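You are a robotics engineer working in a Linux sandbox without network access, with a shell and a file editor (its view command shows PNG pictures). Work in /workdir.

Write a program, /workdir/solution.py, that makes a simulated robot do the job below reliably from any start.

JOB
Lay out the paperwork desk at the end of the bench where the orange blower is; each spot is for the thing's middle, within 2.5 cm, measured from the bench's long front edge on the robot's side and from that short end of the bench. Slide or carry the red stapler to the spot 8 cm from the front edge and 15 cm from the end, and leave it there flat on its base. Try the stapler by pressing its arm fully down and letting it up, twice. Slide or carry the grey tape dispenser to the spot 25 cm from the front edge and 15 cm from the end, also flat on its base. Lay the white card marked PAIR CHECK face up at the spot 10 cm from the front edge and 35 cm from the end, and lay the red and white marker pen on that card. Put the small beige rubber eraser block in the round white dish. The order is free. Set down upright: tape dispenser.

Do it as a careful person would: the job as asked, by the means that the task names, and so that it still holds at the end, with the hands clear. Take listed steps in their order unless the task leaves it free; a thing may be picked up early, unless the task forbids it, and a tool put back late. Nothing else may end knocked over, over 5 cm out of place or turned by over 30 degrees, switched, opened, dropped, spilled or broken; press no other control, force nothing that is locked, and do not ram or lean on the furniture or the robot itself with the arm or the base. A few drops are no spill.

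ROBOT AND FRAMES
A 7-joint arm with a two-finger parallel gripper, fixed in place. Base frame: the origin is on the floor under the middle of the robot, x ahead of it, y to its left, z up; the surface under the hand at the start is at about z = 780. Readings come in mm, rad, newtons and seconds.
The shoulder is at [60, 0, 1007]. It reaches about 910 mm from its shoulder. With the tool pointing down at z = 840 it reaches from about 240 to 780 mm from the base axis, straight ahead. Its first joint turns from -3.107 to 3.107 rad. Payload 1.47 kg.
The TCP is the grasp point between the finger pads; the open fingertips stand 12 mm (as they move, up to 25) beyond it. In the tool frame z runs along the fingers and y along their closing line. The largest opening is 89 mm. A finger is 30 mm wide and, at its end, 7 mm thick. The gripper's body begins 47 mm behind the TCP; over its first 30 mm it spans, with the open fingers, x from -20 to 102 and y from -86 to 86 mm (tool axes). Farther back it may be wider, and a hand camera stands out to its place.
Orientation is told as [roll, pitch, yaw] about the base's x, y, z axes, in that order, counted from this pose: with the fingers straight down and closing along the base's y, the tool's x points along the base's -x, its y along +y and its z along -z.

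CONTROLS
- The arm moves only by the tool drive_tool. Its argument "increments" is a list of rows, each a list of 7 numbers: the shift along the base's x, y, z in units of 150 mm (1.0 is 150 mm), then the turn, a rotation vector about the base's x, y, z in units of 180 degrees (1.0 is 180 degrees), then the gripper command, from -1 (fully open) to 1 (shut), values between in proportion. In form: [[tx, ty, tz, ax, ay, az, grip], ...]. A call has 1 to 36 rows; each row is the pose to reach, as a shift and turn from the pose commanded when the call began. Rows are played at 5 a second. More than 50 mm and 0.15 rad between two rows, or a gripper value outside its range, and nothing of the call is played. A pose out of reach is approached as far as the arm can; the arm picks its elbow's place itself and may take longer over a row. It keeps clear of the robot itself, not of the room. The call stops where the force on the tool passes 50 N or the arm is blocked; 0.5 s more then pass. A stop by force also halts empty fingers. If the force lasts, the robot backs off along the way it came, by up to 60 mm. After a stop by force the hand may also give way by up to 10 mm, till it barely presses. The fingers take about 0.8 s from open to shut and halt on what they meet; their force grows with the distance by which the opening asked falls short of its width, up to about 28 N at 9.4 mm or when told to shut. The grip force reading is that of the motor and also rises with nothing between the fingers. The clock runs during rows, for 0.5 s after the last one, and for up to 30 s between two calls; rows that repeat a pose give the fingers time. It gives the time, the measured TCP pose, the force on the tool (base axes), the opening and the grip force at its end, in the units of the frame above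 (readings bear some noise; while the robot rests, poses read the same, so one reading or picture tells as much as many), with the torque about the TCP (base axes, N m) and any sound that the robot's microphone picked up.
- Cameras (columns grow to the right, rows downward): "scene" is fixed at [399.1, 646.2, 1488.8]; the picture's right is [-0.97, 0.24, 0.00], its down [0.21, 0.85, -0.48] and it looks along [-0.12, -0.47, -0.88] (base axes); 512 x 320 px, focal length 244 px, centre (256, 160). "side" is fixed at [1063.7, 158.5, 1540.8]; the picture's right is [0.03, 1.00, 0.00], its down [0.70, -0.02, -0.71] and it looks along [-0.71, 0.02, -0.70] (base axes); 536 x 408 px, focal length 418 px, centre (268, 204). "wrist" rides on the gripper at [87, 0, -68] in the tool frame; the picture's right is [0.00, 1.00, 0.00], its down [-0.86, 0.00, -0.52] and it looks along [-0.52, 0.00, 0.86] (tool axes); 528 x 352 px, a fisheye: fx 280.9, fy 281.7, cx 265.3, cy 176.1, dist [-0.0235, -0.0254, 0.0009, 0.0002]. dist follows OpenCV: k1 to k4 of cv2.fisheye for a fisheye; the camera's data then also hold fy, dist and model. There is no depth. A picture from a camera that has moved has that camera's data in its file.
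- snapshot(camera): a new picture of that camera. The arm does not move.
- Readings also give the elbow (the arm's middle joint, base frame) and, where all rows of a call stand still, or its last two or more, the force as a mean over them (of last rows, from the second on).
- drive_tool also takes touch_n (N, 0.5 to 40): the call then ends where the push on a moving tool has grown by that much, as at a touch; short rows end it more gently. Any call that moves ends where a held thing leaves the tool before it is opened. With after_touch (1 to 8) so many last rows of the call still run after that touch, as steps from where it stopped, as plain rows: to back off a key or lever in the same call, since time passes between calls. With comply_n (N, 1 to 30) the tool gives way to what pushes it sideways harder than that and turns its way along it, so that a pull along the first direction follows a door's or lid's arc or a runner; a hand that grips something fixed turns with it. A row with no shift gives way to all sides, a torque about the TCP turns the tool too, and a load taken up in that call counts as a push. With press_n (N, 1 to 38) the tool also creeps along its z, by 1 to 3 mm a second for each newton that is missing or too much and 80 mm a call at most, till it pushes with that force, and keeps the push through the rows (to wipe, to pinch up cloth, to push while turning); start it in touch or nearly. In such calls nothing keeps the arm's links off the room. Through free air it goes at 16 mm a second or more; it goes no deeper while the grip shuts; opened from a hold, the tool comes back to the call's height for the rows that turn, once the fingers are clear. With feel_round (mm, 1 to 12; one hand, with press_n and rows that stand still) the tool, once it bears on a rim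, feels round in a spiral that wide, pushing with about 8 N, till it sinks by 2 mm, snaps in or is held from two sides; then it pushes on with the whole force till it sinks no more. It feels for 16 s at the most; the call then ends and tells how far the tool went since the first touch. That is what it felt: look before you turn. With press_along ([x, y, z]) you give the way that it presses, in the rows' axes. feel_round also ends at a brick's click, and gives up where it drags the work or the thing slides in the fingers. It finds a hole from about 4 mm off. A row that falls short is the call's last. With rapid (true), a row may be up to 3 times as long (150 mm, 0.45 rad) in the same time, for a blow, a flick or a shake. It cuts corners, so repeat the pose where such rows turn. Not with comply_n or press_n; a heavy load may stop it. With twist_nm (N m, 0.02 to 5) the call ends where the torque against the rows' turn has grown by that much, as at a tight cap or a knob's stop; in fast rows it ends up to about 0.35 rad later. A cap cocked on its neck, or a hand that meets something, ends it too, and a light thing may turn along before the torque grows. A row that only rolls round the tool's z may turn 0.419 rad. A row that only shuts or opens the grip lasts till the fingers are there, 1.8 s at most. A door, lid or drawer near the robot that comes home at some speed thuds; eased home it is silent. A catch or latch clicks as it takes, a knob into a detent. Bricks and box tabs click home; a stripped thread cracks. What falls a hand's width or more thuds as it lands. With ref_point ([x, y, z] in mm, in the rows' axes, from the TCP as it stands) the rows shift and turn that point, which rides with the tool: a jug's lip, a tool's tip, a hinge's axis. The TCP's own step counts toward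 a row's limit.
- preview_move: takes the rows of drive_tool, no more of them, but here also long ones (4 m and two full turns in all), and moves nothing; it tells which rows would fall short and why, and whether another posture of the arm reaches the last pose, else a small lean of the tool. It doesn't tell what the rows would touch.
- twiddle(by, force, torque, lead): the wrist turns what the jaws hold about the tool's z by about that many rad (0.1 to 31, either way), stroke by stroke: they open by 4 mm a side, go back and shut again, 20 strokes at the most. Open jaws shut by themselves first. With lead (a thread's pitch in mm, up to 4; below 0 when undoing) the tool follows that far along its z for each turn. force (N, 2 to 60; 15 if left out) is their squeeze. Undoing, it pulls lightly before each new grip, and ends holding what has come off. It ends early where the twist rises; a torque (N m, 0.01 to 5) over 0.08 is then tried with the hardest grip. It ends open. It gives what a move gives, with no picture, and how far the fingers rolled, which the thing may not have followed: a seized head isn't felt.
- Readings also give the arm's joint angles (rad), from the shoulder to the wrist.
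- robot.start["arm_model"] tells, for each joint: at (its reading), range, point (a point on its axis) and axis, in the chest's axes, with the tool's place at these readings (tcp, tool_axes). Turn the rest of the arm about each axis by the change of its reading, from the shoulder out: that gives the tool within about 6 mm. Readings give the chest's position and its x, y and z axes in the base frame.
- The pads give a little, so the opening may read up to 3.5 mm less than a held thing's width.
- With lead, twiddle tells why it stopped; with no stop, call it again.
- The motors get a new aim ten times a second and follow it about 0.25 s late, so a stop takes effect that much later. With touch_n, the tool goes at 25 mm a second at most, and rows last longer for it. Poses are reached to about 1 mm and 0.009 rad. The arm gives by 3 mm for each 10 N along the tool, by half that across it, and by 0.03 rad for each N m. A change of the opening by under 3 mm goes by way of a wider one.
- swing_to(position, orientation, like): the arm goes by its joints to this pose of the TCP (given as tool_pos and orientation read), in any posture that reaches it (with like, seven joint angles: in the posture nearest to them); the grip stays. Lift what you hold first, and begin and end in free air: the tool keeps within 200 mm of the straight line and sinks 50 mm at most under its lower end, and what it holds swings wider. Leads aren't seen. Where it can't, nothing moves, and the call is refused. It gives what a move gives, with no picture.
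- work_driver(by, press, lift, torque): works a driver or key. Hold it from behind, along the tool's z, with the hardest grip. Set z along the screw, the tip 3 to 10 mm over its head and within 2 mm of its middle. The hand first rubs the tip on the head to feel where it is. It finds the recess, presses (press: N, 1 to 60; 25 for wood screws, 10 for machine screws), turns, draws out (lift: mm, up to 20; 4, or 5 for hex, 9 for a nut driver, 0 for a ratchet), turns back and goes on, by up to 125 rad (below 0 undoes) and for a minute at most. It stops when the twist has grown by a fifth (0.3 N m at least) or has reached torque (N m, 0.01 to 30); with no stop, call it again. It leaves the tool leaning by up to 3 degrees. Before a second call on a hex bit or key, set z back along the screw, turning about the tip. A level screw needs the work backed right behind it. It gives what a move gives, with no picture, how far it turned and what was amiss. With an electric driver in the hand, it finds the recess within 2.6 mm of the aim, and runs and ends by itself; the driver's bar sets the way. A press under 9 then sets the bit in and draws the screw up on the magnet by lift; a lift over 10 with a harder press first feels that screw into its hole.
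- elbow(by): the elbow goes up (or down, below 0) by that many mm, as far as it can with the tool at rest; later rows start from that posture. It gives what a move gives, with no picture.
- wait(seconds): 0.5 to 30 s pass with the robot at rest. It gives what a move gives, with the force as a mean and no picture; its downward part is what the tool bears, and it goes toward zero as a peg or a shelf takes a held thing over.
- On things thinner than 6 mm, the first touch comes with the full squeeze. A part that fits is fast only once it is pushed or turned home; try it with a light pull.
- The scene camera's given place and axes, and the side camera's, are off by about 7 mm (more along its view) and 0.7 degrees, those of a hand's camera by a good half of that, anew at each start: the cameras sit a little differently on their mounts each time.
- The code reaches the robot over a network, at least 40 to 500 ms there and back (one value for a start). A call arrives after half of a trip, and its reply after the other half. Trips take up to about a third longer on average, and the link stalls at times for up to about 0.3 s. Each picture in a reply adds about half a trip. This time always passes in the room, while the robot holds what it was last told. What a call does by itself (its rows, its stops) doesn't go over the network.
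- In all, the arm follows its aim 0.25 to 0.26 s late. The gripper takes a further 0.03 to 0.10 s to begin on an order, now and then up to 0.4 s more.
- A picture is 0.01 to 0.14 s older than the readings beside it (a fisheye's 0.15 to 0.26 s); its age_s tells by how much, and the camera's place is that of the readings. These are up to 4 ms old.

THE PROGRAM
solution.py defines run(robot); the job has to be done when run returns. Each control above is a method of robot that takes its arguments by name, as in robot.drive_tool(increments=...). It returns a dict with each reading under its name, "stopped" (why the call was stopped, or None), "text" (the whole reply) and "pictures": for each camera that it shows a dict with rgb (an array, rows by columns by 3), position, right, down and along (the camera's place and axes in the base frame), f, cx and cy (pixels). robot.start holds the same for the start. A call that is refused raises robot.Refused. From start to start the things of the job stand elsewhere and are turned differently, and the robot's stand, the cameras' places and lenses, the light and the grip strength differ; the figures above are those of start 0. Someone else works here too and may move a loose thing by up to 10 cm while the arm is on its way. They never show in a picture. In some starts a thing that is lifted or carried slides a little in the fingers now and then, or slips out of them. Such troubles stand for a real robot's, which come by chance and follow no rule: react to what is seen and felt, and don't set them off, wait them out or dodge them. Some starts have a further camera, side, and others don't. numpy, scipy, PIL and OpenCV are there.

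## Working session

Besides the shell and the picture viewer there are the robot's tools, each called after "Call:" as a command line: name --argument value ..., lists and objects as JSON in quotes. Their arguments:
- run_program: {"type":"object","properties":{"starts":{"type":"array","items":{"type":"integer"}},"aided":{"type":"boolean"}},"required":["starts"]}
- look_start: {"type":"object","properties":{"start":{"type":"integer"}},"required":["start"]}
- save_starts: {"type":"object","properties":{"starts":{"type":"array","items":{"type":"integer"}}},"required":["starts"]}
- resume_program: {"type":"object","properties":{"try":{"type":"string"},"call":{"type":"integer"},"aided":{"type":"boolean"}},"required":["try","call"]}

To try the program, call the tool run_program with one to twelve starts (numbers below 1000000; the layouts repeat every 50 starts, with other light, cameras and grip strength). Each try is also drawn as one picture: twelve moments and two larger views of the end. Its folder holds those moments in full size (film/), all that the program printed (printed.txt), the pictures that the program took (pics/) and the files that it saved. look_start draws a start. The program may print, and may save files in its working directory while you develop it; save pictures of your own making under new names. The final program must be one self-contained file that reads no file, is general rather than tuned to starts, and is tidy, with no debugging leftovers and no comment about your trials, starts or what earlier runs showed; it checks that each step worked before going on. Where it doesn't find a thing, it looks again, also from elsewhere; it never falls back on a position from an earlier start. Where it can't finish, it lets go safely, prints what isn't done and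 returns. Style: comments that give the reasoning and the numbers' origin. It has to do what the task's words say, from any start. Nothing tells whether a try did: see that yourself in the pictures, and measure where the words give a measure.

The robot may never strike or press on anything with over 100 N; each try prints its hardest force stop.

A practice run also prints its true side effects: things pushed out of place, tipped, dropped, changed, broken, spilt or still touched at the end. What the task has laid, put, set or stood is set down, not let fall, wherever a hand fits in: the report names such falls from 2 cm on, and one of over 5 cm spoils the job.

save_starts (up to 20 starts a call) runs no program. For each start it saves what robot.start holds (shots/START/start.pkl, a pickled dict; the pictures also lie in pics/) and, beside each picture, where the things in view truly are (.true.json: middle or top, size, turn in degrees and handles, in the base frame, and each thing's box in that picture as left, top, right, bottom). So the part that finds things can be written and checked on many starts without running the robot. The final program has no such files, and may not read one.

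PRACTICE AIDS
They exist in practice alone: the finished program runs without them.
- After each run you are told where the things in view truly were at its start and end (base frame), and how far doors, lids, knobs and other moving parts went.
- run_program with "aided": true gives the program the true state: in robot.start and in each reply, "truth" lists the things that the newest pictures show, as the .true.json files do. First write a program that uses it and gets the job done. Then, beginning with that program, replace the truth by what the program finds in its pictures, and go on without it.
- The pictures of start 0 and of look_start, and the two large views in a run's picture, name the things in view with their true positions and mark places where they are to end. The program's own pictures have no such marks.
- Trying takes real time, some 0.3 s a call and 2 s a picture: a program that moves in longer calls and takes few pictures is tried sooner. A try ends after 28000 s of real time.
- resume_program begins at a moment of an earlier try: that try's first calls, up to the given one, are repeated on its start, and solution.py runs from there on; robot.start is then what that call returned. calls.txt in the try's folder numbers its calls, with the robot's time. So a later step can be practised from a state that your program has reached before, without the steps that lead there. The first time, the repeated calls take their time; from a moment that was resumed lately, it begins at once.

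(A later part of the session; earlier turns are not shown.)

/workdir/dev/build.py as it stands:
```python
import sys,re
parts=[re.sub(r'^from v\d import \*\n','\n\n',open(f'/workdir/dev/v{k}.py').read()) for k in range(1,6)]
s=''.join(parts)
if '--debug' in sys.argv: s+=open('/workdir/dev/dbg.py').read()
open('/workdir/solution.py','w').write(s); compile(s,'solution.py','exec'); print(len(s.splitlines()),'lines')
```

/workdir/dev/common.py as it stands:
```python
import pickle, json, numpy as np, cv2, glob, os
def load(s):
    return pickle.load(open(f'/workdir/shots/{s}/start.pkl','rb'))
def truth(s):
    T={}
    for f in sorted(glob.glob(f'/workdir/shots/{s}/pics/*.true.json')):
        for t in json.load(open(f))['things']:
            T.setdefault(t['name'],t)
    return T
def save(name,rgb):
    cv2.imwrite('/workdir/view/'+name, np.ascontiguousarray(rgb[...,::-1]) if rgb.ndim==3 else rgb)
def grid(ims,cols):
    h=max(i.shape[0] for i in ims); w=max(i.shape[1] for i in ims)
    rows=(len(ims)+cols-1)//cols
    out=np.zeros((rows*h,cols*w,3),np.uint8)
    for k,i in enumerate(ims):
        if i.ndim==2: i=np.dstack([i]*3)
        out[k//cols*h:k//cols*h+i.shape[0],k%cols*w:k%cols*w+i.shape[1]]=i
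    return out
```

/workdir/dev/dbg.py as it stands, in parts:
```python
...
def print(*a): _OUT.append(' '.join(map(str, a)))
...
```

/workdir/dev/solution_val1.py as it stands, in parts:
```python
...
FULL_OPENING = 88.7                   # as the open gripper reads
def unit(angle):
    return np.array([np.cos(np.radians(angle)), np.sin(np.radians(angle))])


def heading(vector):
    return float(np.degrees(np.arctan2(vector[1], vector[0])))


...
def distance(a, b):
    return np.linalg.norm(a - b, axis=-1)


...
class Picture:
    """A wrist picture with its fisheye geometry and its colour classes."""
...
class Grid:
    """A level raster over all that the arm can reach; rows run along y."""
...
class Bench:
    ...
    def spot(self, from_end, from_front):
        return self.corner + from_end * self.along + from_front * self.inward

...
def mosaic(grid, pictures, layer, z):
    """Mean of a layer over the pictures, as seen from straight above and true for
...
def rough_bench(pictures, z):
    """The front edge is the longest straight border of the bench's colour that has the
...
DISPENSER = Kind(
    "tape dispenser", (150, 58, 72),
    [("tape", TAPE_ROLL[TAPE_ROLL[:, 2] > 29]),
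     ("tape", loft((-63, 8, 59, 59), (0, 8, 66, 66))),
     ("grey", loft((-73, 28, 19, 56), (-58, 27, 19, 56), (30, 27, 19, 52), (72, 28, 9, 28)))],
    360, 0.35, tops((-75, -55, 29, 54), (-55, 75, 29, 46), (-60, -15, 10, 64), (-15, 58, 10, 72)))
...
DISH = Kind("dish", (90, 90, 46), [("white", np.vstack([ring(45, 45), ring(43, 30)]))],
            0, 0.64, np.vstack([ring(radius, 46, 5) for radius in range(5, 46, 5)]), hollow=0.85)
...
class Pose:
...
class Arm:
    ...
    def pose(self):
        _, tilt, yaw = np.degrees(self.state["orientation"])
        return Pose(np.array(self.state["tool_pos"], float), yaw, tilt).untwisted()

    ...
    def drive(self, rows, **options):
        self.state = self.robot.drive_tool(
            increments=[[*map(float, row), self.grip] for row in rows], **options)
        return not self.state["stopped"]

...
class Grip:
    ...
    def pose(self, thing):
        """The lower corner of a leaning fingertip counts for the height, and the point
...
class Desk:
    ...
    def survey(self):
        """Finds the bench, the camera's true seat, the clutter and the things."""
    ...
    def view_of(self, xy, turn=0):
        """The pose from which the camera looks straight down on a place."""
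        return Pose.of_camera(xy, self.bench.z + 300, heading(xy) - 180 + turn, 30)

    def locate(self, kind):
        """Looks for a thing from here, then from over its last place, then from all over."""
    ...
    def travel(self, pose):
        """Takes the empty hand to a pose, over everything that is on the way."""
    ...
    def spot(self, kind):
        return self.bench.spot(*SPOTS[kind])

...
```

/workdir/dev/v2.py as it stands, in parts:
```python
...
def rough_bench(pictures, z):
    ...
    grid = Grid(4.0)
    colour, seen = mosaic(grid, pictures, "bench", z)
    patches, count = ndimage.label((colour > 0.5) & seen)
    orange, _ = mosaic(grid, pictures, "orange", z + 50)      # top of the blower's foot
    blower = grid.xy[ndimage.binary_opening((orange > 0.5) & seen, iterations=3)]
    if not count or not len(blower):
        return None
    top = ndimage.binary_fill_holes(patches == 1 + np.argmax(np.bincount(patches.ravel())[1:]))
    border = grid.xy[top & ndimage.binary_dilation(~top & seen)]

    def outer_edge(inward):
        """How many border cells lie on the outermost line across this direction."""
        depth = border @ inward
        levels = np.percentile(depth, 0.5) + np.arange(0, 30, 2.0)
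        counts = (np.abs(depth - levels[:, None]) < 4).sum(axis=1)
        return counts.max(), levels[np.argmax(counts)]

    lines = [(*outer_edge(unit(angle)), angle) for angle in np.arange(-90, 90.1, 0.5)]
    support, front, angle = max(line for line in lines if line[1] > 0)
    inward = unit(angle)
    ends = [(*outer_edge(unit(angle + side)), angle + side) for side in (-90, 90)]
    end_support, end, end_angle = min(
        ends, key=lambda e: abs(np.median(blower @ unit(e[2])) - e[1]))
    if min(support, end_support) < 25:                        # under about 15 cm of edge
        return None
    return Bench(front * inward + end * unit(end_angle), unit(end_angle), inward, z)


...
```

View /workdir/view/a.png

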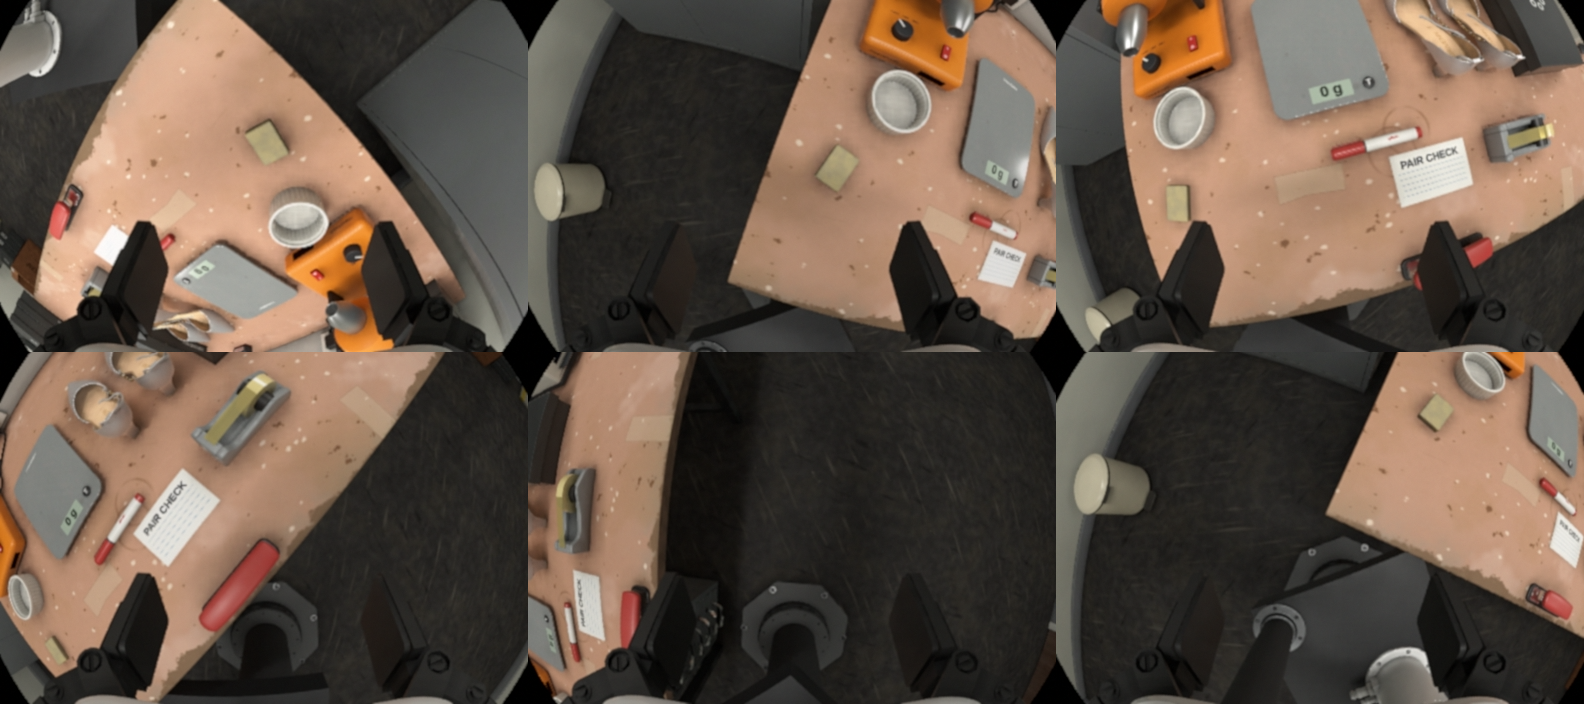

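```bash
cd /workdir/dev; cat ../runs/042_start48/pics/005_wrist.json; echo; cat > t48.py <<'EOF'
import json, glob, sys
from v5 import *
from PIL import Image
def load(run):
    out=[]
    for f in sorted(glob.glob(f'/workdir/runs/{run}/pics/*wrist.png'))[1:]:
        d=json.load(open(f[:-3]+'json')); d['rgb']=np.array(Image.open(f).convert('RGB')); d['position']=np.array(d['position'],float); out.append(d)
    return out
if __name__=='__main__':
    shots=load('042_start48'); ims=[]
    for n in (3,5):
        pics=[Picture(s,FULL_OPENING,np.zeros(6)) for s in shots[:n]]
        print(n, rough_bench(pics,780.))
        grid=Grid(4.0); colour,seen=mosaic(grid,pics,'bench',780.); orange,_=mosaic(grid,pics,'orange',830.)
        patches,count=ndimage.label((colour>0.5)&seen)
        top=ndimage.binary_fill_holes(patches==1+np.argmax(np.bincount(patches.ravel())[1:]))
        bm=top&ndimage.binary_dilation(~top&seen); border=grid.xy[bm]
        bl=ndimage.binary_opening((orange>0.5)&seen,iterations=3); blower=grid.xy[bl]
        def outer_edge(inward):
            depth=border@inward; levels=np.percentile(depth,0.5)+np.arange(0,30,2.0)
            counts=(np.abs(depth-levels[:,None])<4).sum(axis=1); return counts.max(),levels[np.argmax(counts)]
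        lines=[(*outer_edge(unit(a)),a) for a in np.arange(-90,90.1,0.5)]
        best=max(l for l in lines if l[1]>0); print(best,[(*outer_edge(unit(best[2]+s)),best[2]+s) for s in (-90,90)], len(blower), np.median(blower,axis=0))
        im=np.dstack([colour*seen,top*0.5,seen*0.3]); im[bm]=1; im[bl]=(1,.5,0); ims.append((im[::-1]*255).astype(np.uint8))
    Image.fromarray(np.hstack(ims)).resize((1100,650),0).save('/workdir/view/a.png')
EOF
python t48.py
```

```text
{"position": [202.8, 434.9, 1178.5], "right": [0.906, -0.4232, 0.0003], "down": [-0.4231, -0.9058, 0.0217], "along": [-0.009, -0.0198, -0.9998], "f": 280.9, "cx": 265.3, "cy": 176.1, "fy": 281.7, "dist": [-0.0235, -0.0254, 0.0009, 0.0002], "model": "fisheye", "age_s": 0.196}
3 None
(np.int64(206), np.float64(256.5584412271571), np.float64(45.0)) [(np.int64(8), np.float64(-217.85657905553074), np.float64(-45.0)), (np.int64(2), np.float64(-853.5508199517974), np.float64(135.0))] 1422 [482. 546.]
5 None
(np.int64(198), np.float64(253.73001410241096), np.float64(45.0)) [(np.int64(8), np.float64(-217.7434419705409), np.float64(-45.0)), (np.int64(2), np.float64(-855.3245457818176), np.float64(135.0))] 1426 [482. 546.]
```

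View /workdir/view/a.png

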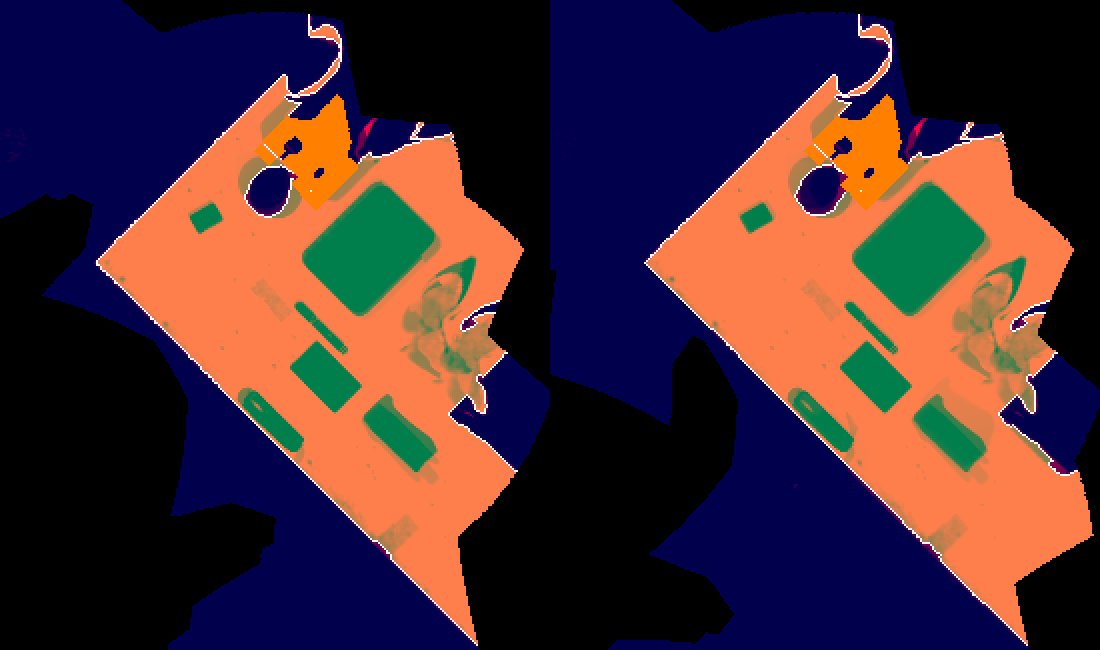

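```bash
cd /workdir/dev; cp v2.py v2_f.py; python - <<'EOF'
s=open('v2.py').read()
old=s[s.index("    border = grid.xy[top & ndimage"):s.index("    lines = [(*outer_edge")]
new='''    border = grid.xy[top & ndimage.binary_dilation(~top & seen)]
    area = grid.xy[top][::7]
    if not len(border):
        return None

    def outer_edge(inward):
        """The most border cells on one line across this direction, and that line's level.
        Up to 4 % of the patch may lie outside it, as a tall thing's blurred fringe can have
        the bench's colour."""
        levels = np.percentile(area @ inward, 4) - np.arange(0, 100, 2.0)
        counts = (np.abs(border @ inward - levels[:, None]) < 4).sum(axis=1)
        return counts.max(), levels[np.argmax(counts)]

'''
open('v2.py','w').write(s.replace(old,new))
EOF
cat > t49.py <<'EOF'
import json, glob, sys, os, re
from multiprocessing import Pool
from v5 import *
import v2_f
from PIL import Image
def load(run, n):
    out=[]
    for f in sorted(glob.glob(f'{run}/pics/*wrist.png'))[1:1+n]:
        d=json.load(open(f[:-3]+'json')); d['rgb']=np.array(Image.open(f).convert('RGB')); d['position']=np.array(d['position'],float); out.append(d)
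    return out
def one(run):
    cv2.setNumThreads(1)
    shots=load(run,7)
    if len(shots)<5: return None
    P=[Picture(s,FULL_OPENING,np.zeros(6)) for s in shots]; r=[]
    for n in (3,7):
        a,b=rough_bench(P[:n],780.),v2_f.rough_bench(P[:n],780.)
        r.append('NEW-NONE' if a is None else f'old none, new {a.corner.round()} {heading(a.along):.1f}' if b is None else '' if distance(a.corner,b.corner)<4 and abs(heading(a.along)+45)<1.6 else f'diff {a.corner.round()} {b.corner.round()} {heading(a.along):.1f} {heading(b.along):.1f}')
    return os.path.basename(run), r
if __name__=='__main__':
    runs=[r for r in sorted(glob.glob('/workdir/runs/0[2-4]*'))]
    with Pool(os.cpu_count()) as p: res=[x for x in p.map(one,runs) if x]
    print(len(res)); [print(x) for x in res if any(x[1])]
EOF
nproc; time python t49.py; grep -n "" ../runs/042_start45/calls.txt | sed -n '60,64p'
```

```text
2
81
('021_start227', ['', 'diff [ 36. 385.] [ 37. 390.] -44.5 -45.0'])
('029_start158', ['NEW-NONE', 'NEW-NONE'])
('030_start158', ['NEW-NONE', 'NEW-NONE'])
('031_start158', ['NEW-NONE', 'NEW-NONE'])
('032_start325', ['diff [ 71. 358.] [ 73. 362.] -44.5 -45.0', ''])
('033_start317', ['diff [ 75. 430.] [ 76. 434.] -45.0 -45.5', ''])
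('036_start511', ['diff [ 34. 385.] [ 33. 390.] -44.5 -45.0', 'diff [ 37. 392.] [ 33. 393.] -45.0 -45.0'])
('036_start515', ['', 'diff [ 44. 392.] [ 41. 386.] -45.5 -45.0'])
('037_start522', ['', 'diff [ 77. 359.] [ 73. 361.] -45.0 -45.0'])
('040_start614', ['diff [ 35. 394.] [ 32. 389.] -45.0 -44.5', 'diff [ 37. 392.] [ 33. 393.] -45.0 -45.0'])
('040_start620', ['diff [103. 391.] [103. 396.] -44.5 -45.0', 'diff [107. 394.] [103. 393.] -45.0 -45.0'])
('041_start33', ['diff [ 37. 400.] [ 33. 399.] -45.0 -45.0', ''])
('041_start35', ['diff [ 74. 364.] [ 71. 356.] -45.5 -45.0', 'diff [ 73. 356.] [ 69. 357.] -45.0 -45.0'])
('042_start47', ['', 'diff [109. 388.] [106. 384.] -45.0 -44.5'])
('042_start48', ['old none, new [ 40. 323.] -45.0', 'old none, new [ 39. 322.] -45.0'])
60:60 148.9 s drive_tool
61:61 152.6 s drive_tool
62:62 157.0 s drive_tool
63:63 160.6 s drive_tool
64:64 164.5 s drive_tool
real	0m45.154s
user	1m22.961s
sys	0m1.426s
```

View /workdir/runs/042_start45/film.png

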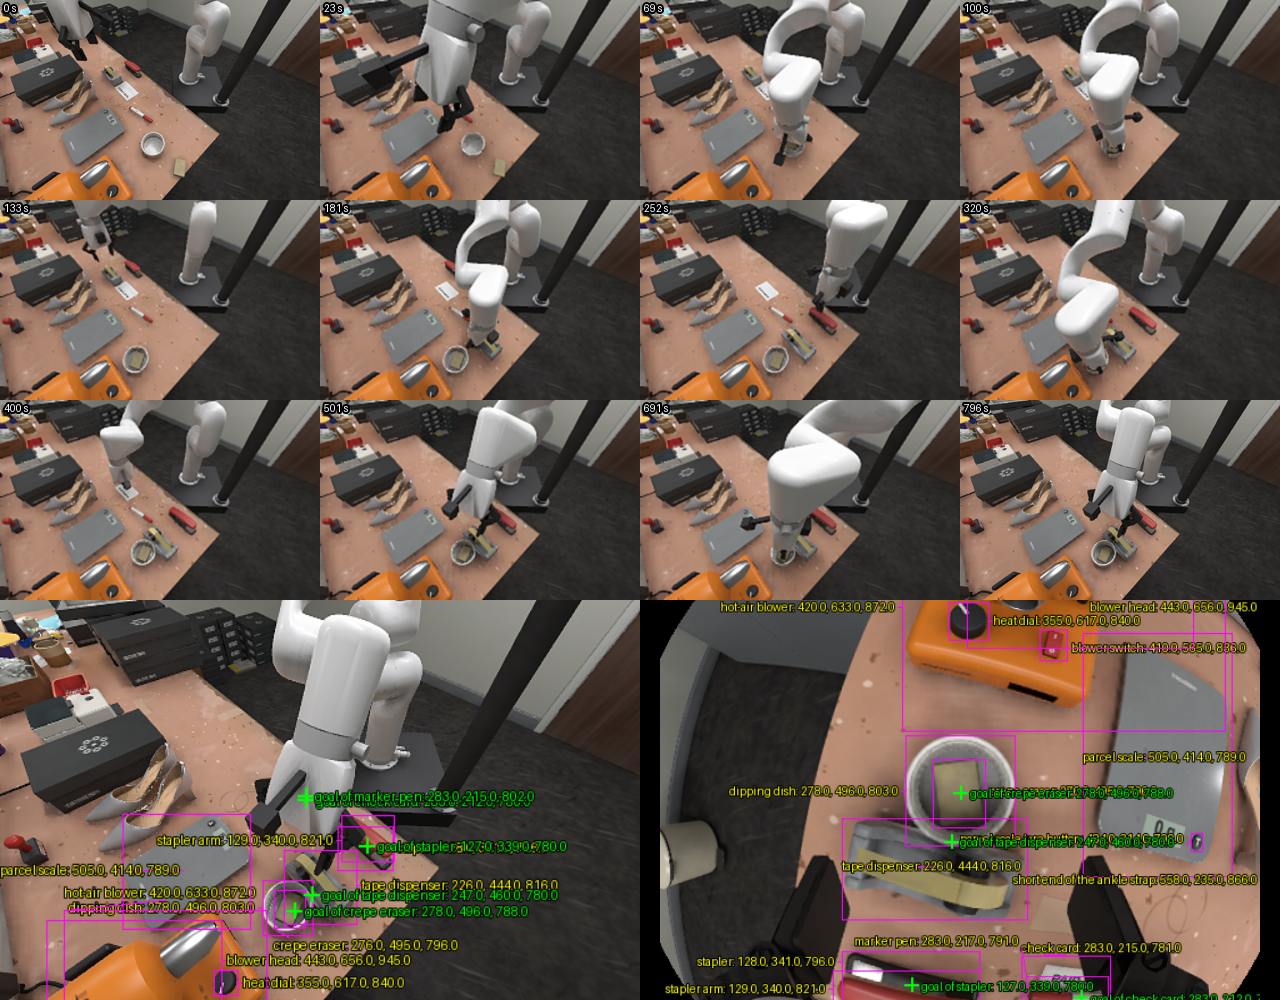

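```bash
cd /workdir/dev; python - <<'EOF'
s=open('v2.py').read()
old='''        levels = np.percentile(area @ inward, 4) - np.arange(0, 100, 2.0)
        counts = (np.abs(border @ inward - levels[:, None]) < 4).sum(axis=1)
        return counts.max(), levels[np.argmax(counts)]
'''
new='''        depth, levels = border @ inward, np.percentile(area @ inward, 4) - np.arange(0, 100, 2.0)
        on_line = max(np.abs(depth - levels[:, None]) < 4, key=np.sum)
        return on_line.sum(), depth[on_line].mean() if on_line.any() else 0
'''
assert old in s
open('v2.py','w').write(s.replace(old,new))
EOF
sed -i 's/<4 and abs/<7 and abs/' t49.py; python t49.py
python - <<'EOF'
import pickle,glob
L=pickle.load(open('/workdir/runs/040_start614/log.pkl','rb'))
for t in L['log'][-1]['truth']:
    if t['name'] in ('tape dispenser','dipping dish','bench end','dip dish','crepe eraser'): print(t)
EOF
cat pic.py; ls ../runs/042_start45/pics | grep wrist.png | tr '\n' ' '
```

```text
81
('029_start158', ['NEW-NONE', 'NEW-NONE'])
('030_start158', ['NEW-NONE', 'NEW-NONE'])
('031_start158', ['NEW-NONE', 'NEW-NONE'])
('042_start48', ['old none, new [ 39. 323.] -45.0', 'old none, new [ 38. 322.] -45.0'])
{'name': 'bench end', 'top': [325.0, 340.0, 780.0], 'size': [400.0, 310.0], 'yaw': -45.0}
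{'name': 'tape dispenser', 'centre': [333.0, 476.0, 816.0], 'size': [150.0, 58.0, 72.0], 'yaw': -45.0, 'tilt': 0, 'foot_top_z': [780.0, 852.0]}
{'name': 'crepe eraser', 'centre': [273.0, 425.0, 796.0], 'size': [56.0, 40.0, 16.0], 'yaw': -46.0, 'tilt': 0, 'foot_top_z': [788.0, 804.0]}
{'name': 'dip dish', 'top': [275.0, 422.0, 788.0], 'size': [58.0, 58.0], 'yaw': 22.0}
{'name': 'dipping dish', 'centre': [275.0, 422.0, 803.0], 'size': [90.0, 88.0, 46.0], 'yaw': 22.0, 'tilt': 0, 'foot_top_z': [780.0, 826.0]}
import sys,pickle,glob
from common import *
from v5 import *
def runlog(name): return pickle.load(open(glob.glob(f'/workdir/runs/{name}')[0]+'/log.pkl','rb'))
def draw(o,things=None):
    p=Picture(o['pic'],o['at']['gripper_width'],o['mount']); r=o['pic']['rgb'].copy()
    return r,p
if __name__=='__main__':
    ims=[]
    for a in sys.argv[1:]:
        if '_' in a: L=runlog(a)['log']; continue
        r,p=draw(L[int(a)]); cv2.putText(r,a,(5,20),0,.6,(255,255,0)); ims.append(r)
    save('a.png',grid(ims,min(3,len(ims))))
000_wrist.png 005_wrist.png 007_wrist.png 010_wrist.png 012_wrist.png 015_wrist.png 018_wrist.png 021_wrist.png 024_wrist.png 029_wrist.png 041_wrist.png 048_wrist.png 051_wrist.png 056_wrist.png 065_wrist.png 069_wrist.png 075_wrist.png 098_wrist.png 100_wrist.png 106_wrist.png 126_wrist.png 128_wrist.png 133_wrist.png 151_wrist.png 155_wrist.png 160_wrist.png 170_wrist.png 172_wrist.png 177_wrist.png 186_wrist.png 188_wrist.png 193_wrist.png 202_wrist.png 204_wrist.png 209_wrist.png 215_wrist.png 217_wrist.png 223_wrist.png 229_wrist.png 231_wrist.png 237_wrist.png 244_wrist.png 250_wrist.png 252_wrist.png 253_wrist.png 257_wrist.png 259_wrist.png 262_wrist.png 263_wrist.png 265_wrist.png 269_wrist.png 278_wrist.png 280_wrist.png 285_wrist.png 297_wrist.png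 299_wrist.png 305_wrist.png 313_wrist.png 315_wrist.png 320_wrist.png 329_wrist.png 331_wrist.png 335_wrist.png 344_wrist.png 347_wrist.png 348_wrist.png 352_wrist.png 354_wrist.png 356_wrist.png 357_wrist.png 359_wrist.png 365_wrist.png 373_wrist.png 375_wrist.png 379_wrist.png 390_wrist.png 392_wrist.png 397_wrist.png 407_wrist.png 409_wrist.png 410_wrist.png 412_wrist.png 414_wrist.png 416_wrist.png 417_wrist.png 
```

```bash
cd /workdir; python - <<'EOF'
from PIL import Image, ImageDraw
fs=[('042_start45',n) for n in ('075','193','209','223','257','414')]
W,H=528,352
m=Image.new('RGB',(W*3,H*2))
for k,(r,n) in enumerate(fs):
    im=Image.open(f'runs/{r}/pics/{n}_wrist.png').convert('RGB'); ImageDraw.Draw(im).text((4,4),n,fill='yellow'); m.paste(im,(k%3*W,k//3*H))
m.save('view/a.png')
EOF
```

```text
(no output)
```

View /workdir/view/a.png

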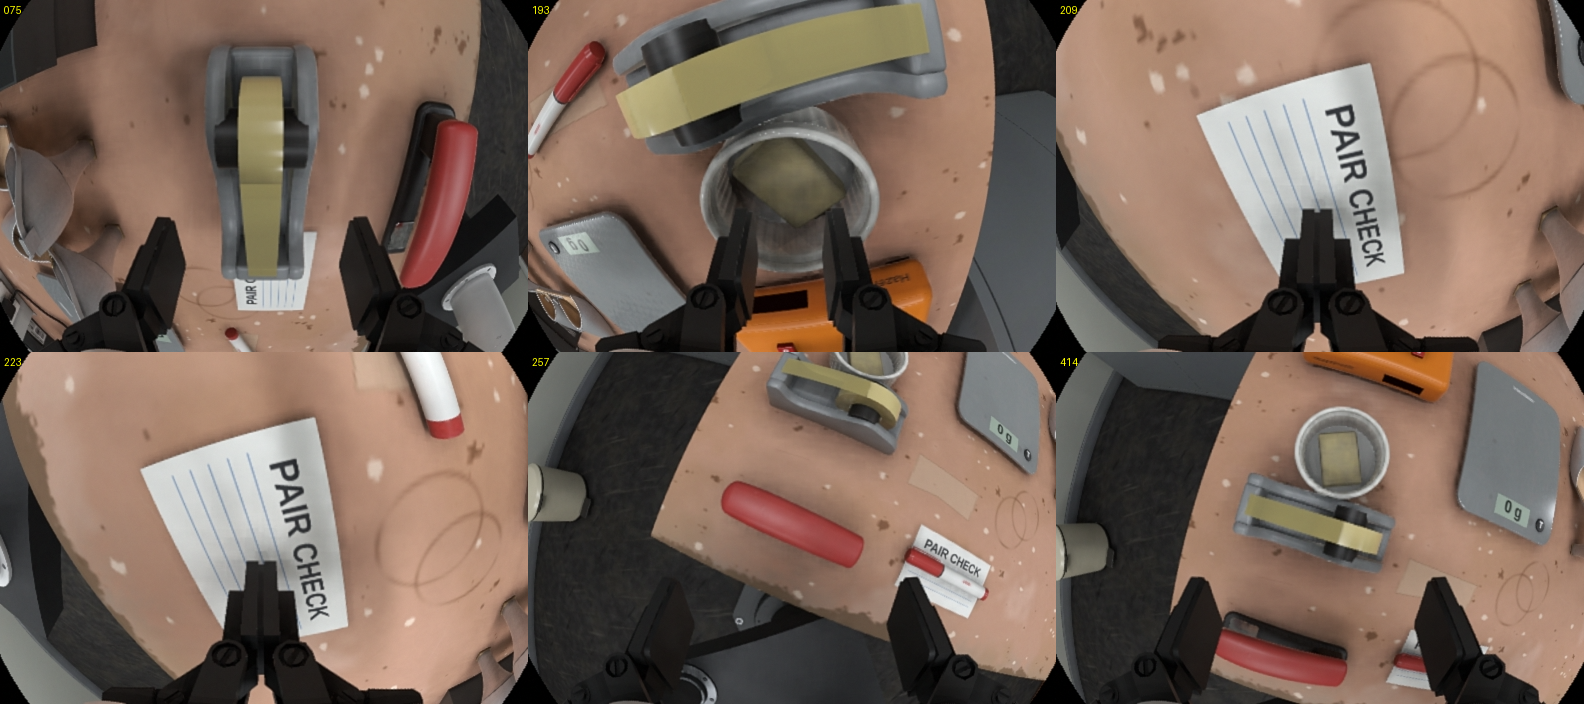

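```bash
cd /workdir/dev
python - <<'EOF'
import pickle,glob,re
from v5 import *
E=[]
for r in sorted(glob.glob('/workdir/runs/0[2-4]*/log.pkl')):
    try: L=pickle.load(open(r,'rb'))
    except Exception as e: continue
    if not L.get('bench'): continue
    T=[t for o in L['log'] for t in o.get('truth') or [] if t['name']=='bench end']
    if not T: continue
    U,V=unit(-45),unit(45); top=np.array(T[0]['top'][:2]); u=round((top@U+10)/50)*50-10; v=round((top@V-470)/50)*50+470
    C=(u-240)*U+(v-170)*V; b=L['bench']; S=b['corner']+150*b['along']+250*b['inward']-(C+150*U+250*V)
    E.append([S@U,S@V,heading(b['along'])+45,b['z']-780, top@U-u, top@V-v])
E=np.array(E); print(len(E),'spot err u,v, angle, z; lattice resid', E.mean(0).round(2), E.std(0).round(2))
EOF
python build.py; cd ..; cat >> solution.py <<'EOF'


def run(robot):
    d = Desk(robot); a = d.arm
    d.survey()
    print('survey', d.things[DISH].xy.round(2), 'spot', d.spot(DISPENSER).round(2))
    xy = d.things[DISH].xy
    for off, turn in (((0, 0), 0), ((0, 0), 0), ((3, -2), 0), ((-3, 3), 4), ((0, 0), 45), ((0, 0), -45), ((0, 0), 0)):
        d.travel(d.view_of(xy + off, turn)); t = d.locate(DISH)
        print(off, turn, t.xy.round(2), round(t.score, 2), a.pose.xyz.round(1))
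    d.travel(Pose(np.append(xy, 900.), heading(xy) - 180))
    for step in (0.3, 0.6, 1.0, -0.3, -0.6):
        out = []
        for k in range(6):
            p = a.pose.xyz
            a.drive([[step / 150 * .707, step / 150 * .707, 0, 0, 0, 0]] * 3)
            out.append(((a.pose.xyz - p).round(1)).tolist())
        print(step, out)
EOF
```

```text
58 spot err u,v, angle, z; lattice resid [-1.41  2.82  0.08 -0.07 -0.3   0.12] [ 0.84 21.45  1.05  0.51  0.32  0.28]
1752 lines
```

Call:
run_program --starts '[45,95]' --aided true

```text
start 45: the program ran to its end; ended at 101 s after 61 calls; force stops 0; side effects: none; picture: runs/043_start45/film.png
truly, at the start (base frame, mm): stapler middle [413.0, -3.0, 796.0], turned -45.0 degrees; bench end top [254.0, 340.0, 780.0], turned -45.0 degrees; stapler arm middle [414.0, -4.0, 821.0], turned to -0.0 degrees (shut 0.0, open 9.0); tape dispenser middle [525.0, 67.0, 816.0], turned -45.0 degrees; check card middle [422.0, 160.0, 781.0], turned -45.0 degrees; marker pen middle [320.0, 315.0, 789.0], turned 148.0 degrees; crepe eraser middle [145.0, 533.0, 788.0], turned 80.0 degrees; dip dish top [247.0, 461.0, 788.0], turned -59.0 degrees; short end of the ankle strap middle [558.0, 235.0, 866.0]; short end of the ankle strap middle [622.0, 173.0, 866.0]; ankle strap middle [608.0, 238.0, 843.0]; parcel scale tare button middle [484.0, 314.0, 799.0], slid to -0.0 (shut 0.0, open 2.0); silver left shoe ankle chain middle [627.0, 248.0, 827.0], turned to 0.0 degrees (shut -70.0, open 70.0); left party shoe middle [634.0, 302.0, 834.0], turned -41.0 degrees; silver right shoe ankle chain middle [651.0, 224.0, 827.0], turned to 0.0 degrees (shut -70.0, open 70.0); ankle strap middle [670.0,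 170.0, 841.0]
truly, at the end (base frame, mm): stapler middle [413.0, -3.0, 796.0], turned -45.0 degrees; bench end top [254.0, 340.0, 780.0], turned -45.0 degrees; stapler arm middle [414.0, -4.0, 821.0], turned to -0.0 degrees (shut 0.0, open 9.0); tape dispenser middle [525.0, 67.0, 816.0], turned -45.0 degrees; check card middle [422.0, 160.0, 781.0], turned -45.0 degrees; marker pen middle [320.0, 315.0, 789.0], turned 148.0 degrees; crepe eraser middle [145.0, 533.0, 788.0], turned 80.0 degrees; dip dish top [247.0, 461.0, 788.0], turned -59.0 degrees; dipping dish middle [247.0, 461.0, 803.0], turned -59.0 degrees; heat dial middle [355.0, 617.0, 840.0], turned to -45.0 degrees (shut -45.0, open 45.0); blower switch middle [410.0, 565.0, 836.0], turned to -12.0 degrees (shut -12.0, open 12.0); blower head middle [443.0, 656.0, 945.0], turned to -0.0 degrees (shut -30.0, open 25.0); hot-air blower middle [420.0, 633.0, 872.0], turned -45.0 degrees; parcel scale middle [505.0, 414.0, 789.0], turned -45.0 degrees; parcel scale tare button middle [484.0, 314.0, 799.0], slid to -0.0 (shut 0.0, open 2.0); short end of the ankle strap middle [558.0, 235.0, 866.0]
truly, parts that move: stapler arm turns from 0 (shut) to 9 (open) degrees: -0 at the start, -0 to -0 on the way, -0 at the end; parcel scale tare button slides from 0 (shut) to 2 (open) mm: -0 at the start, -0 to -0 on the way, -0 at the end; silver left shoe ankle chain turns from -70 (shut) to 70 (open) degrees: 0 at the start, 0 to 0 on the way, 0 at the end; silver right shoe ankle chain turns from -70 (shut) to 70 (open) degrees: 0 at the start, 0 to 0 on the way, 0 at the end; heat dial turns from -45 (shut) to 45 (open) degrees: -45 at the start, -45 to -45 on the way, -45 at the end; blower switch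 turns from -12 (shut) to 12 (open) degrees: -12 at the start, -12 to -12 on the way, -12 at the end; blower head turns from -30 (shut) to 25 (open) degrees: -0 at the start, -0 to -0 on the way, -0 at the end
survey [246.36 461.18] spot [246.13 461.16]
(0, 0) 0 [246.65 461.26] 1.0 [226.4 426.1 979.7]
(0, 0) 0 [246.56 461.09] 1.0 [227.1 425.  978.4]
(3, -2) 0 [246.74 461.04] 1.0 [230. 422. 978.]
(-3, 3) 4 [246.55 461.07] 1.0 [227.1 426.9 975.8]
(0, 0) 45 [246.75 460.98] 1.0 [257.3 420.6 978.6]
(0, 0) -45 [246.52 461.22] 1.0 [205.9 448.4 978.5]
(0, 0) 0 [246.72 461.11] 1.0 [228.8 424.8 977.3]
0.3 [[0.9, -0.1, -0.8], [-0.2, 0.8, 1.1], [0.0, 1.1, -0.1], [0.0, -0.1, 0.0], [0.0, 0.0, 0.0], [1.0, 0.8, 0.1]]
0.6 [[0.0, 0.0, 0.0], [0.1, 1.1, -1.2], [-0.3, 0.1, 1.2], [-0.3, 1.0, -0.2], [1.5, 0.0, 0.1], [0.0, 0.0, 0.0]]
1.0 [[0.9, 0.3, 0.9], [0.7, 0.8, 0.3], [0.6, 0.6, -0.1], [0.9, 1.2, -0.1], [-0.1, 1.0, 0.1], [0.9, 1.0, 0.9]]
-0.3 [[-0.2, -0.3, -0.5], [0.0, -0.6, -0.7], [0.0, -1.1, 0.0], [-0.1, 1.2, -0.9], [0.1, -1.2, 0.1], [-0.9, 0.0, -0.1]]
-0.6 [[0.0, 0.0, 0.0], [0.0, 0.0, 0.0], [-1.0, -1.1, -0.1], [-1.1, 0.1, 0.8], [0.1, 0.0, 0.0], [-0.9, -1.1, 0.2]]

start 95: the program ran to its end; ended at 105 s after 61 calls; force stops 0; side effects: none; picture: runs/043_start95/film.png
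truly, at the start (base frame, mm): stapler middle [413.0, -3.0, 796.0], turned -45.0 degrees; bench end top [254.0, 340.0, 780.0], turned -45.0 degrees; stapler arm middle [414.0, -4.0, 821.0], turned to -0.0 degrees (shut 0.0, open 9.0); tape dispenser middle [525.0, 67.0, 816.0], turned -45.0 degrees; check card middle [422.0, 160.0, 781.0], turned -45.0 degrees; marker pen middle [320.0, 315.0, 789.0], turned 148.0 degrees; crepe eraser middle [145.0, 533.0, 788.0], turned 80.0 degrees; dip dish top [247.0, 461.0, 788.0], turned -59.0 degrees; parcel scale tare button middle [484.0, 314.0, 799.0], slid to -0.0 (shut 0.0, open 2.0); blower switch middle [410.0, 565.0, 836.0], turned to -12.0 degrees (shut -12.0, open 12.0); dipping dish middle [247.0, 461.0, 803.0], turned -59.0 degrees; parcel scale middle [505.0, 414.0, 789.0], turned -45.0 degrees; blower head middle [443.0, 656.0, 945.0], turned to -0.0 degrees (shut -30.0, open 25.0); heat dial middle [355.0, 617.0, 840.0], turned to -45.0 degrees (shut -45.0, open 45.0); ankle strap middle [608.0, 238.0, 843.0]; hot-air blower middle [420.0, 633.0, 872.0], turned -45.0 degrees
truly, at the end (base frame, mm): stapler middle [413.0, -3.0, 796.0], turned -45.0 degrees; bench end top [254.0, 340.0, 780.0], turned -45.0 degrees; stapler arm middle [414.0, -4.0, 821.0], turned to -0.0 degrees (shut 0.0, open 9.0); tape dispenser middle [525.0, 67.0, 816.0], turned -45.0 degrees; check card middle [422.0, 160.0, 781.0], turned -45.0 degrees; marker pen middle [320.0, 315.0, 789.0], turned 148.0 degrees; crepe eraser middle [145.0, 533.0, 788.0], turned 80.0 degrees; dip dish top [247.0, 461.0, 788.0], turned -59.0 degrees; dipping dish middle [247.0, 461.0, 803.0], turned -59.0 degrees; heat dial middle [355.0, 617.0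, 840.0], turned to -45.0 degrees (shut -45.0, open 45.0); blower switch middle [410.0, 565.0, 836.0], turned to -12.0 degrees (shut -12.0, open 12.0); blower head middle [443.0, 656.0, 945.0], turned to -0.0 degrees (shut -30.0, open 25.0); hot-air blower middle [420.0, 633.0, 872.0], turned -45.0 degrees; parcel scale middle [505.0, 414.0, 789.0], turned -45.0 degrees; parcel scale tare button middle [484.0, 314.0, 799.0], slid to -0.0 (shut 0.0, open 2.0); short end of the ankle strap middle [558.0, 235.0, 866.0]
truly, parts that move: stapler arm turns from 0 (shut) to 9 (open) degrees: -0 at the start, -0 to -0 on the way, -0 at the end; parcel scale tare button slides from 0 (shut) to 2 (open) mm: -0 at the start, -0 to -0 on the way, -0 at the end; blower switch turns from -12 (shut) to 12 (open) degrees: -12 at the start, -12 to -12 on the way, -12 at the end; blower head turns from -30 (shut) to 25 (open) degrees: -0 at the start, -0 to -0 on the way, -0 at the end; heat dial turns from -45 (shut) to 45 (open) degrees: -45 at the start, -45 to -45 on the way, -45 at the end; silver left shoe ankle chain turns from -70 (shut) to 70 (open) degrees: 0 at the start, 0 to 0 on the way, 0 at the end; silver right shoe ankle chain turns from -70 (shut) to 70 (open) degrees: 0 at the start, 0 to 0 on the way, 0 at the end
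survey [247.96 460.45] spot [247.26 460.22]
(0, 0) 0 [248.03 460.56] 1.0 [229.1 423.7 978. ]
(0, 0) 0 [247.95 460.32] 1.0 [228.7 423.5 977.5]
(3, -2) 0 [248.12 460.29] 1.0 [230.7 422.8 977.6]
(-3, 3) 4 [248.18 460.5 ] 1.0 [229.  425.6 978.1]
(0, 0) 45 [248.45 460.62] 1.0 [258.7 420.8 977.5]
(0, 0) -45 [247.66 459.85] 1.0 [208.8 447.8 978.5]
(0, 0) 0 [248.26 460.57] 1.0 [228.6 424.1 977.8]
0.3 [[0.0, -0.1, 0.1], [0.4, 1.2, -0.2], [0.4, 0.7, 0.1], [1.1, -0.2, -0.2], [0.0, 0.0, 0.0], [0.0, 0.0, 0.0]]
0.6 [[0.3, 0.5, -0.4], [0.0, 0.0, 0.0], [0.0, 1.0, 0.2], [0.9, -0.5, 0.0], [0.4, 1.1, -0.3], [0.2, 0.8, 0.1]]
1.0 [[1.4, 0.6, 0.0], [0.4, 0.8, 0.0], [0.3, 0.9, -0.1], [1.2, 0.6, 0.1], [0.0, 0.0, 0.0], [1.6, 0.6, 0.0]]
-0.3 [[-1.0, 0.1, -0.1], [0.0, 0.0, 0.0], [0.0, 0.0, 0.0], [-0.3, -0.8, 1.2], [0.0, 0.1, 0.0], [-0.3, -0.5, -0.5]]
-0.6 [[-0.4, -1.0, -0.2], [0.0, 0.0, 0.0], [0.0, 0.0, 0.0], [-1.3, -0.4, 0.1], [0.0, 0.0, 0.0], [-0.1, -0.9, 0.0]]
```

```bash
cd /workdir/dev; python - <<'EOF'
import pickle,glob,re
from v5 import *
E=[];D=[]
for r in sorted(glob.glob('/workdir/runs/0[2-4]*/log.pkl')):
    try: L=pickle.load(open(r,'rb'))
    except Exception as e: continue
    if not L.get('bench'): continue
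    T=[t for o in L['log'] for t in o.get('truth') or [] if t['name']=='bench end']
    if not T: continue
    U,V=unit(-45),unit(45); top=np.array(T[0]['top'][:2],float)
    C=top-240*U-170*V; b=L['bench']; S=b['corner']+150*b['along']+250*b['inward']-(C+150*U+250*V)
    if abs(S).max()>6: print('odd',r,S); continue
    E.append([S@U,S@V,heading(b['along'])+45,b['z']-780])
    o=L['log'][-3]; t=[t for t in o['truth'] if t['name']=='tape dispenser']
    if t and 'tape dispenser' in L['log'][-1]['things']:
        xy,yaw,_=L['log'][-1]['things']['tape dispenser']; e=xy-t[0]['centre'][:2]
        if abs(e).max()<5: D.append([e@U,e@V,e@unit(yaw),e@unit(yaw+90),(e-S)@U,(e-S)@V])
E=np.array(E); print(len(E),'spot err u,v, angle, z', E.mean(0).round(2), E.std(0).round(2))
D=np.array(D); print(len(D),'dispenser err u,v, own x,y, rel. spot u,v', D.mean(0).round(2), D.std(0).round(2))
# dish lag
for r in sorted(glob.glob('/workdir/runs/0[34]*/dbg.txt'))[-45:]:
    L=open(r).read().split('\n'); out=[]
    for k,l in enumerate(L):
        if "'touch_n': 12" in l and "'touch_n': 12" not in L[k+1]:
            h=np.array(eval(re.search(r'uv(\[.*?\])',l)[1])); j=k
            while "'touch_n': 12" in L[j]: j-=1
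            s=np.array(eval(re.search(r'uv(\[.*?\])',L[j])[1]))
            f=next((x for x in L[k:k+8] if 'fit' in x and 'dish' in x),None)
            if f: 
                d=np.array(eval(re.search(r'dish (\[.*?\])',f)[1])); w=(h-s)/max(1,np.linalg.norm(h-s)); out.append(f'{np.linalg.norm(h-s):.0f}:{(h-d)@w:.1f}')
    if out: print(r.split('/')[-2][4:],*out,end=' | ')
EOF
```

```text
odd /workdir/runs/021_start128/log.pkl [117.70274412 115.92177006]
57 spot err u,v, angle, z [-1.15 -0.15 -0.06 -0.07] [0.76 0.62 0.04 0.52]
57 dispenser err u,v, own x,y, rel. spot u,v [ 0.02 -0.52 -0.45 -0.42  1.17 -0.37] [0.73 0.54 0.65 0.55 0.74 0.6 ]
start303 21:1.8 | start317 30:-1.4 | start374 30:-0.5 | start501 35:0.7 | start504 19:0.0 | start509 30:0.0 | start511 38:0.0 | start513 36:-0.0 | start514 68:1.1 20:2.9 4:1.0 | start516 31:0.1 | start519 54:-1.0 16:0.7 | start520 43:0.0 | start522 35:-0.5 | start523 35:1.7 | start527 61:0.4 27:2.1 | start520 42:0.0 | start570 45:0.0 | start614 69:1.1 22:2.0 | start617 31:0.0 | start620 43:1.2 | 
```

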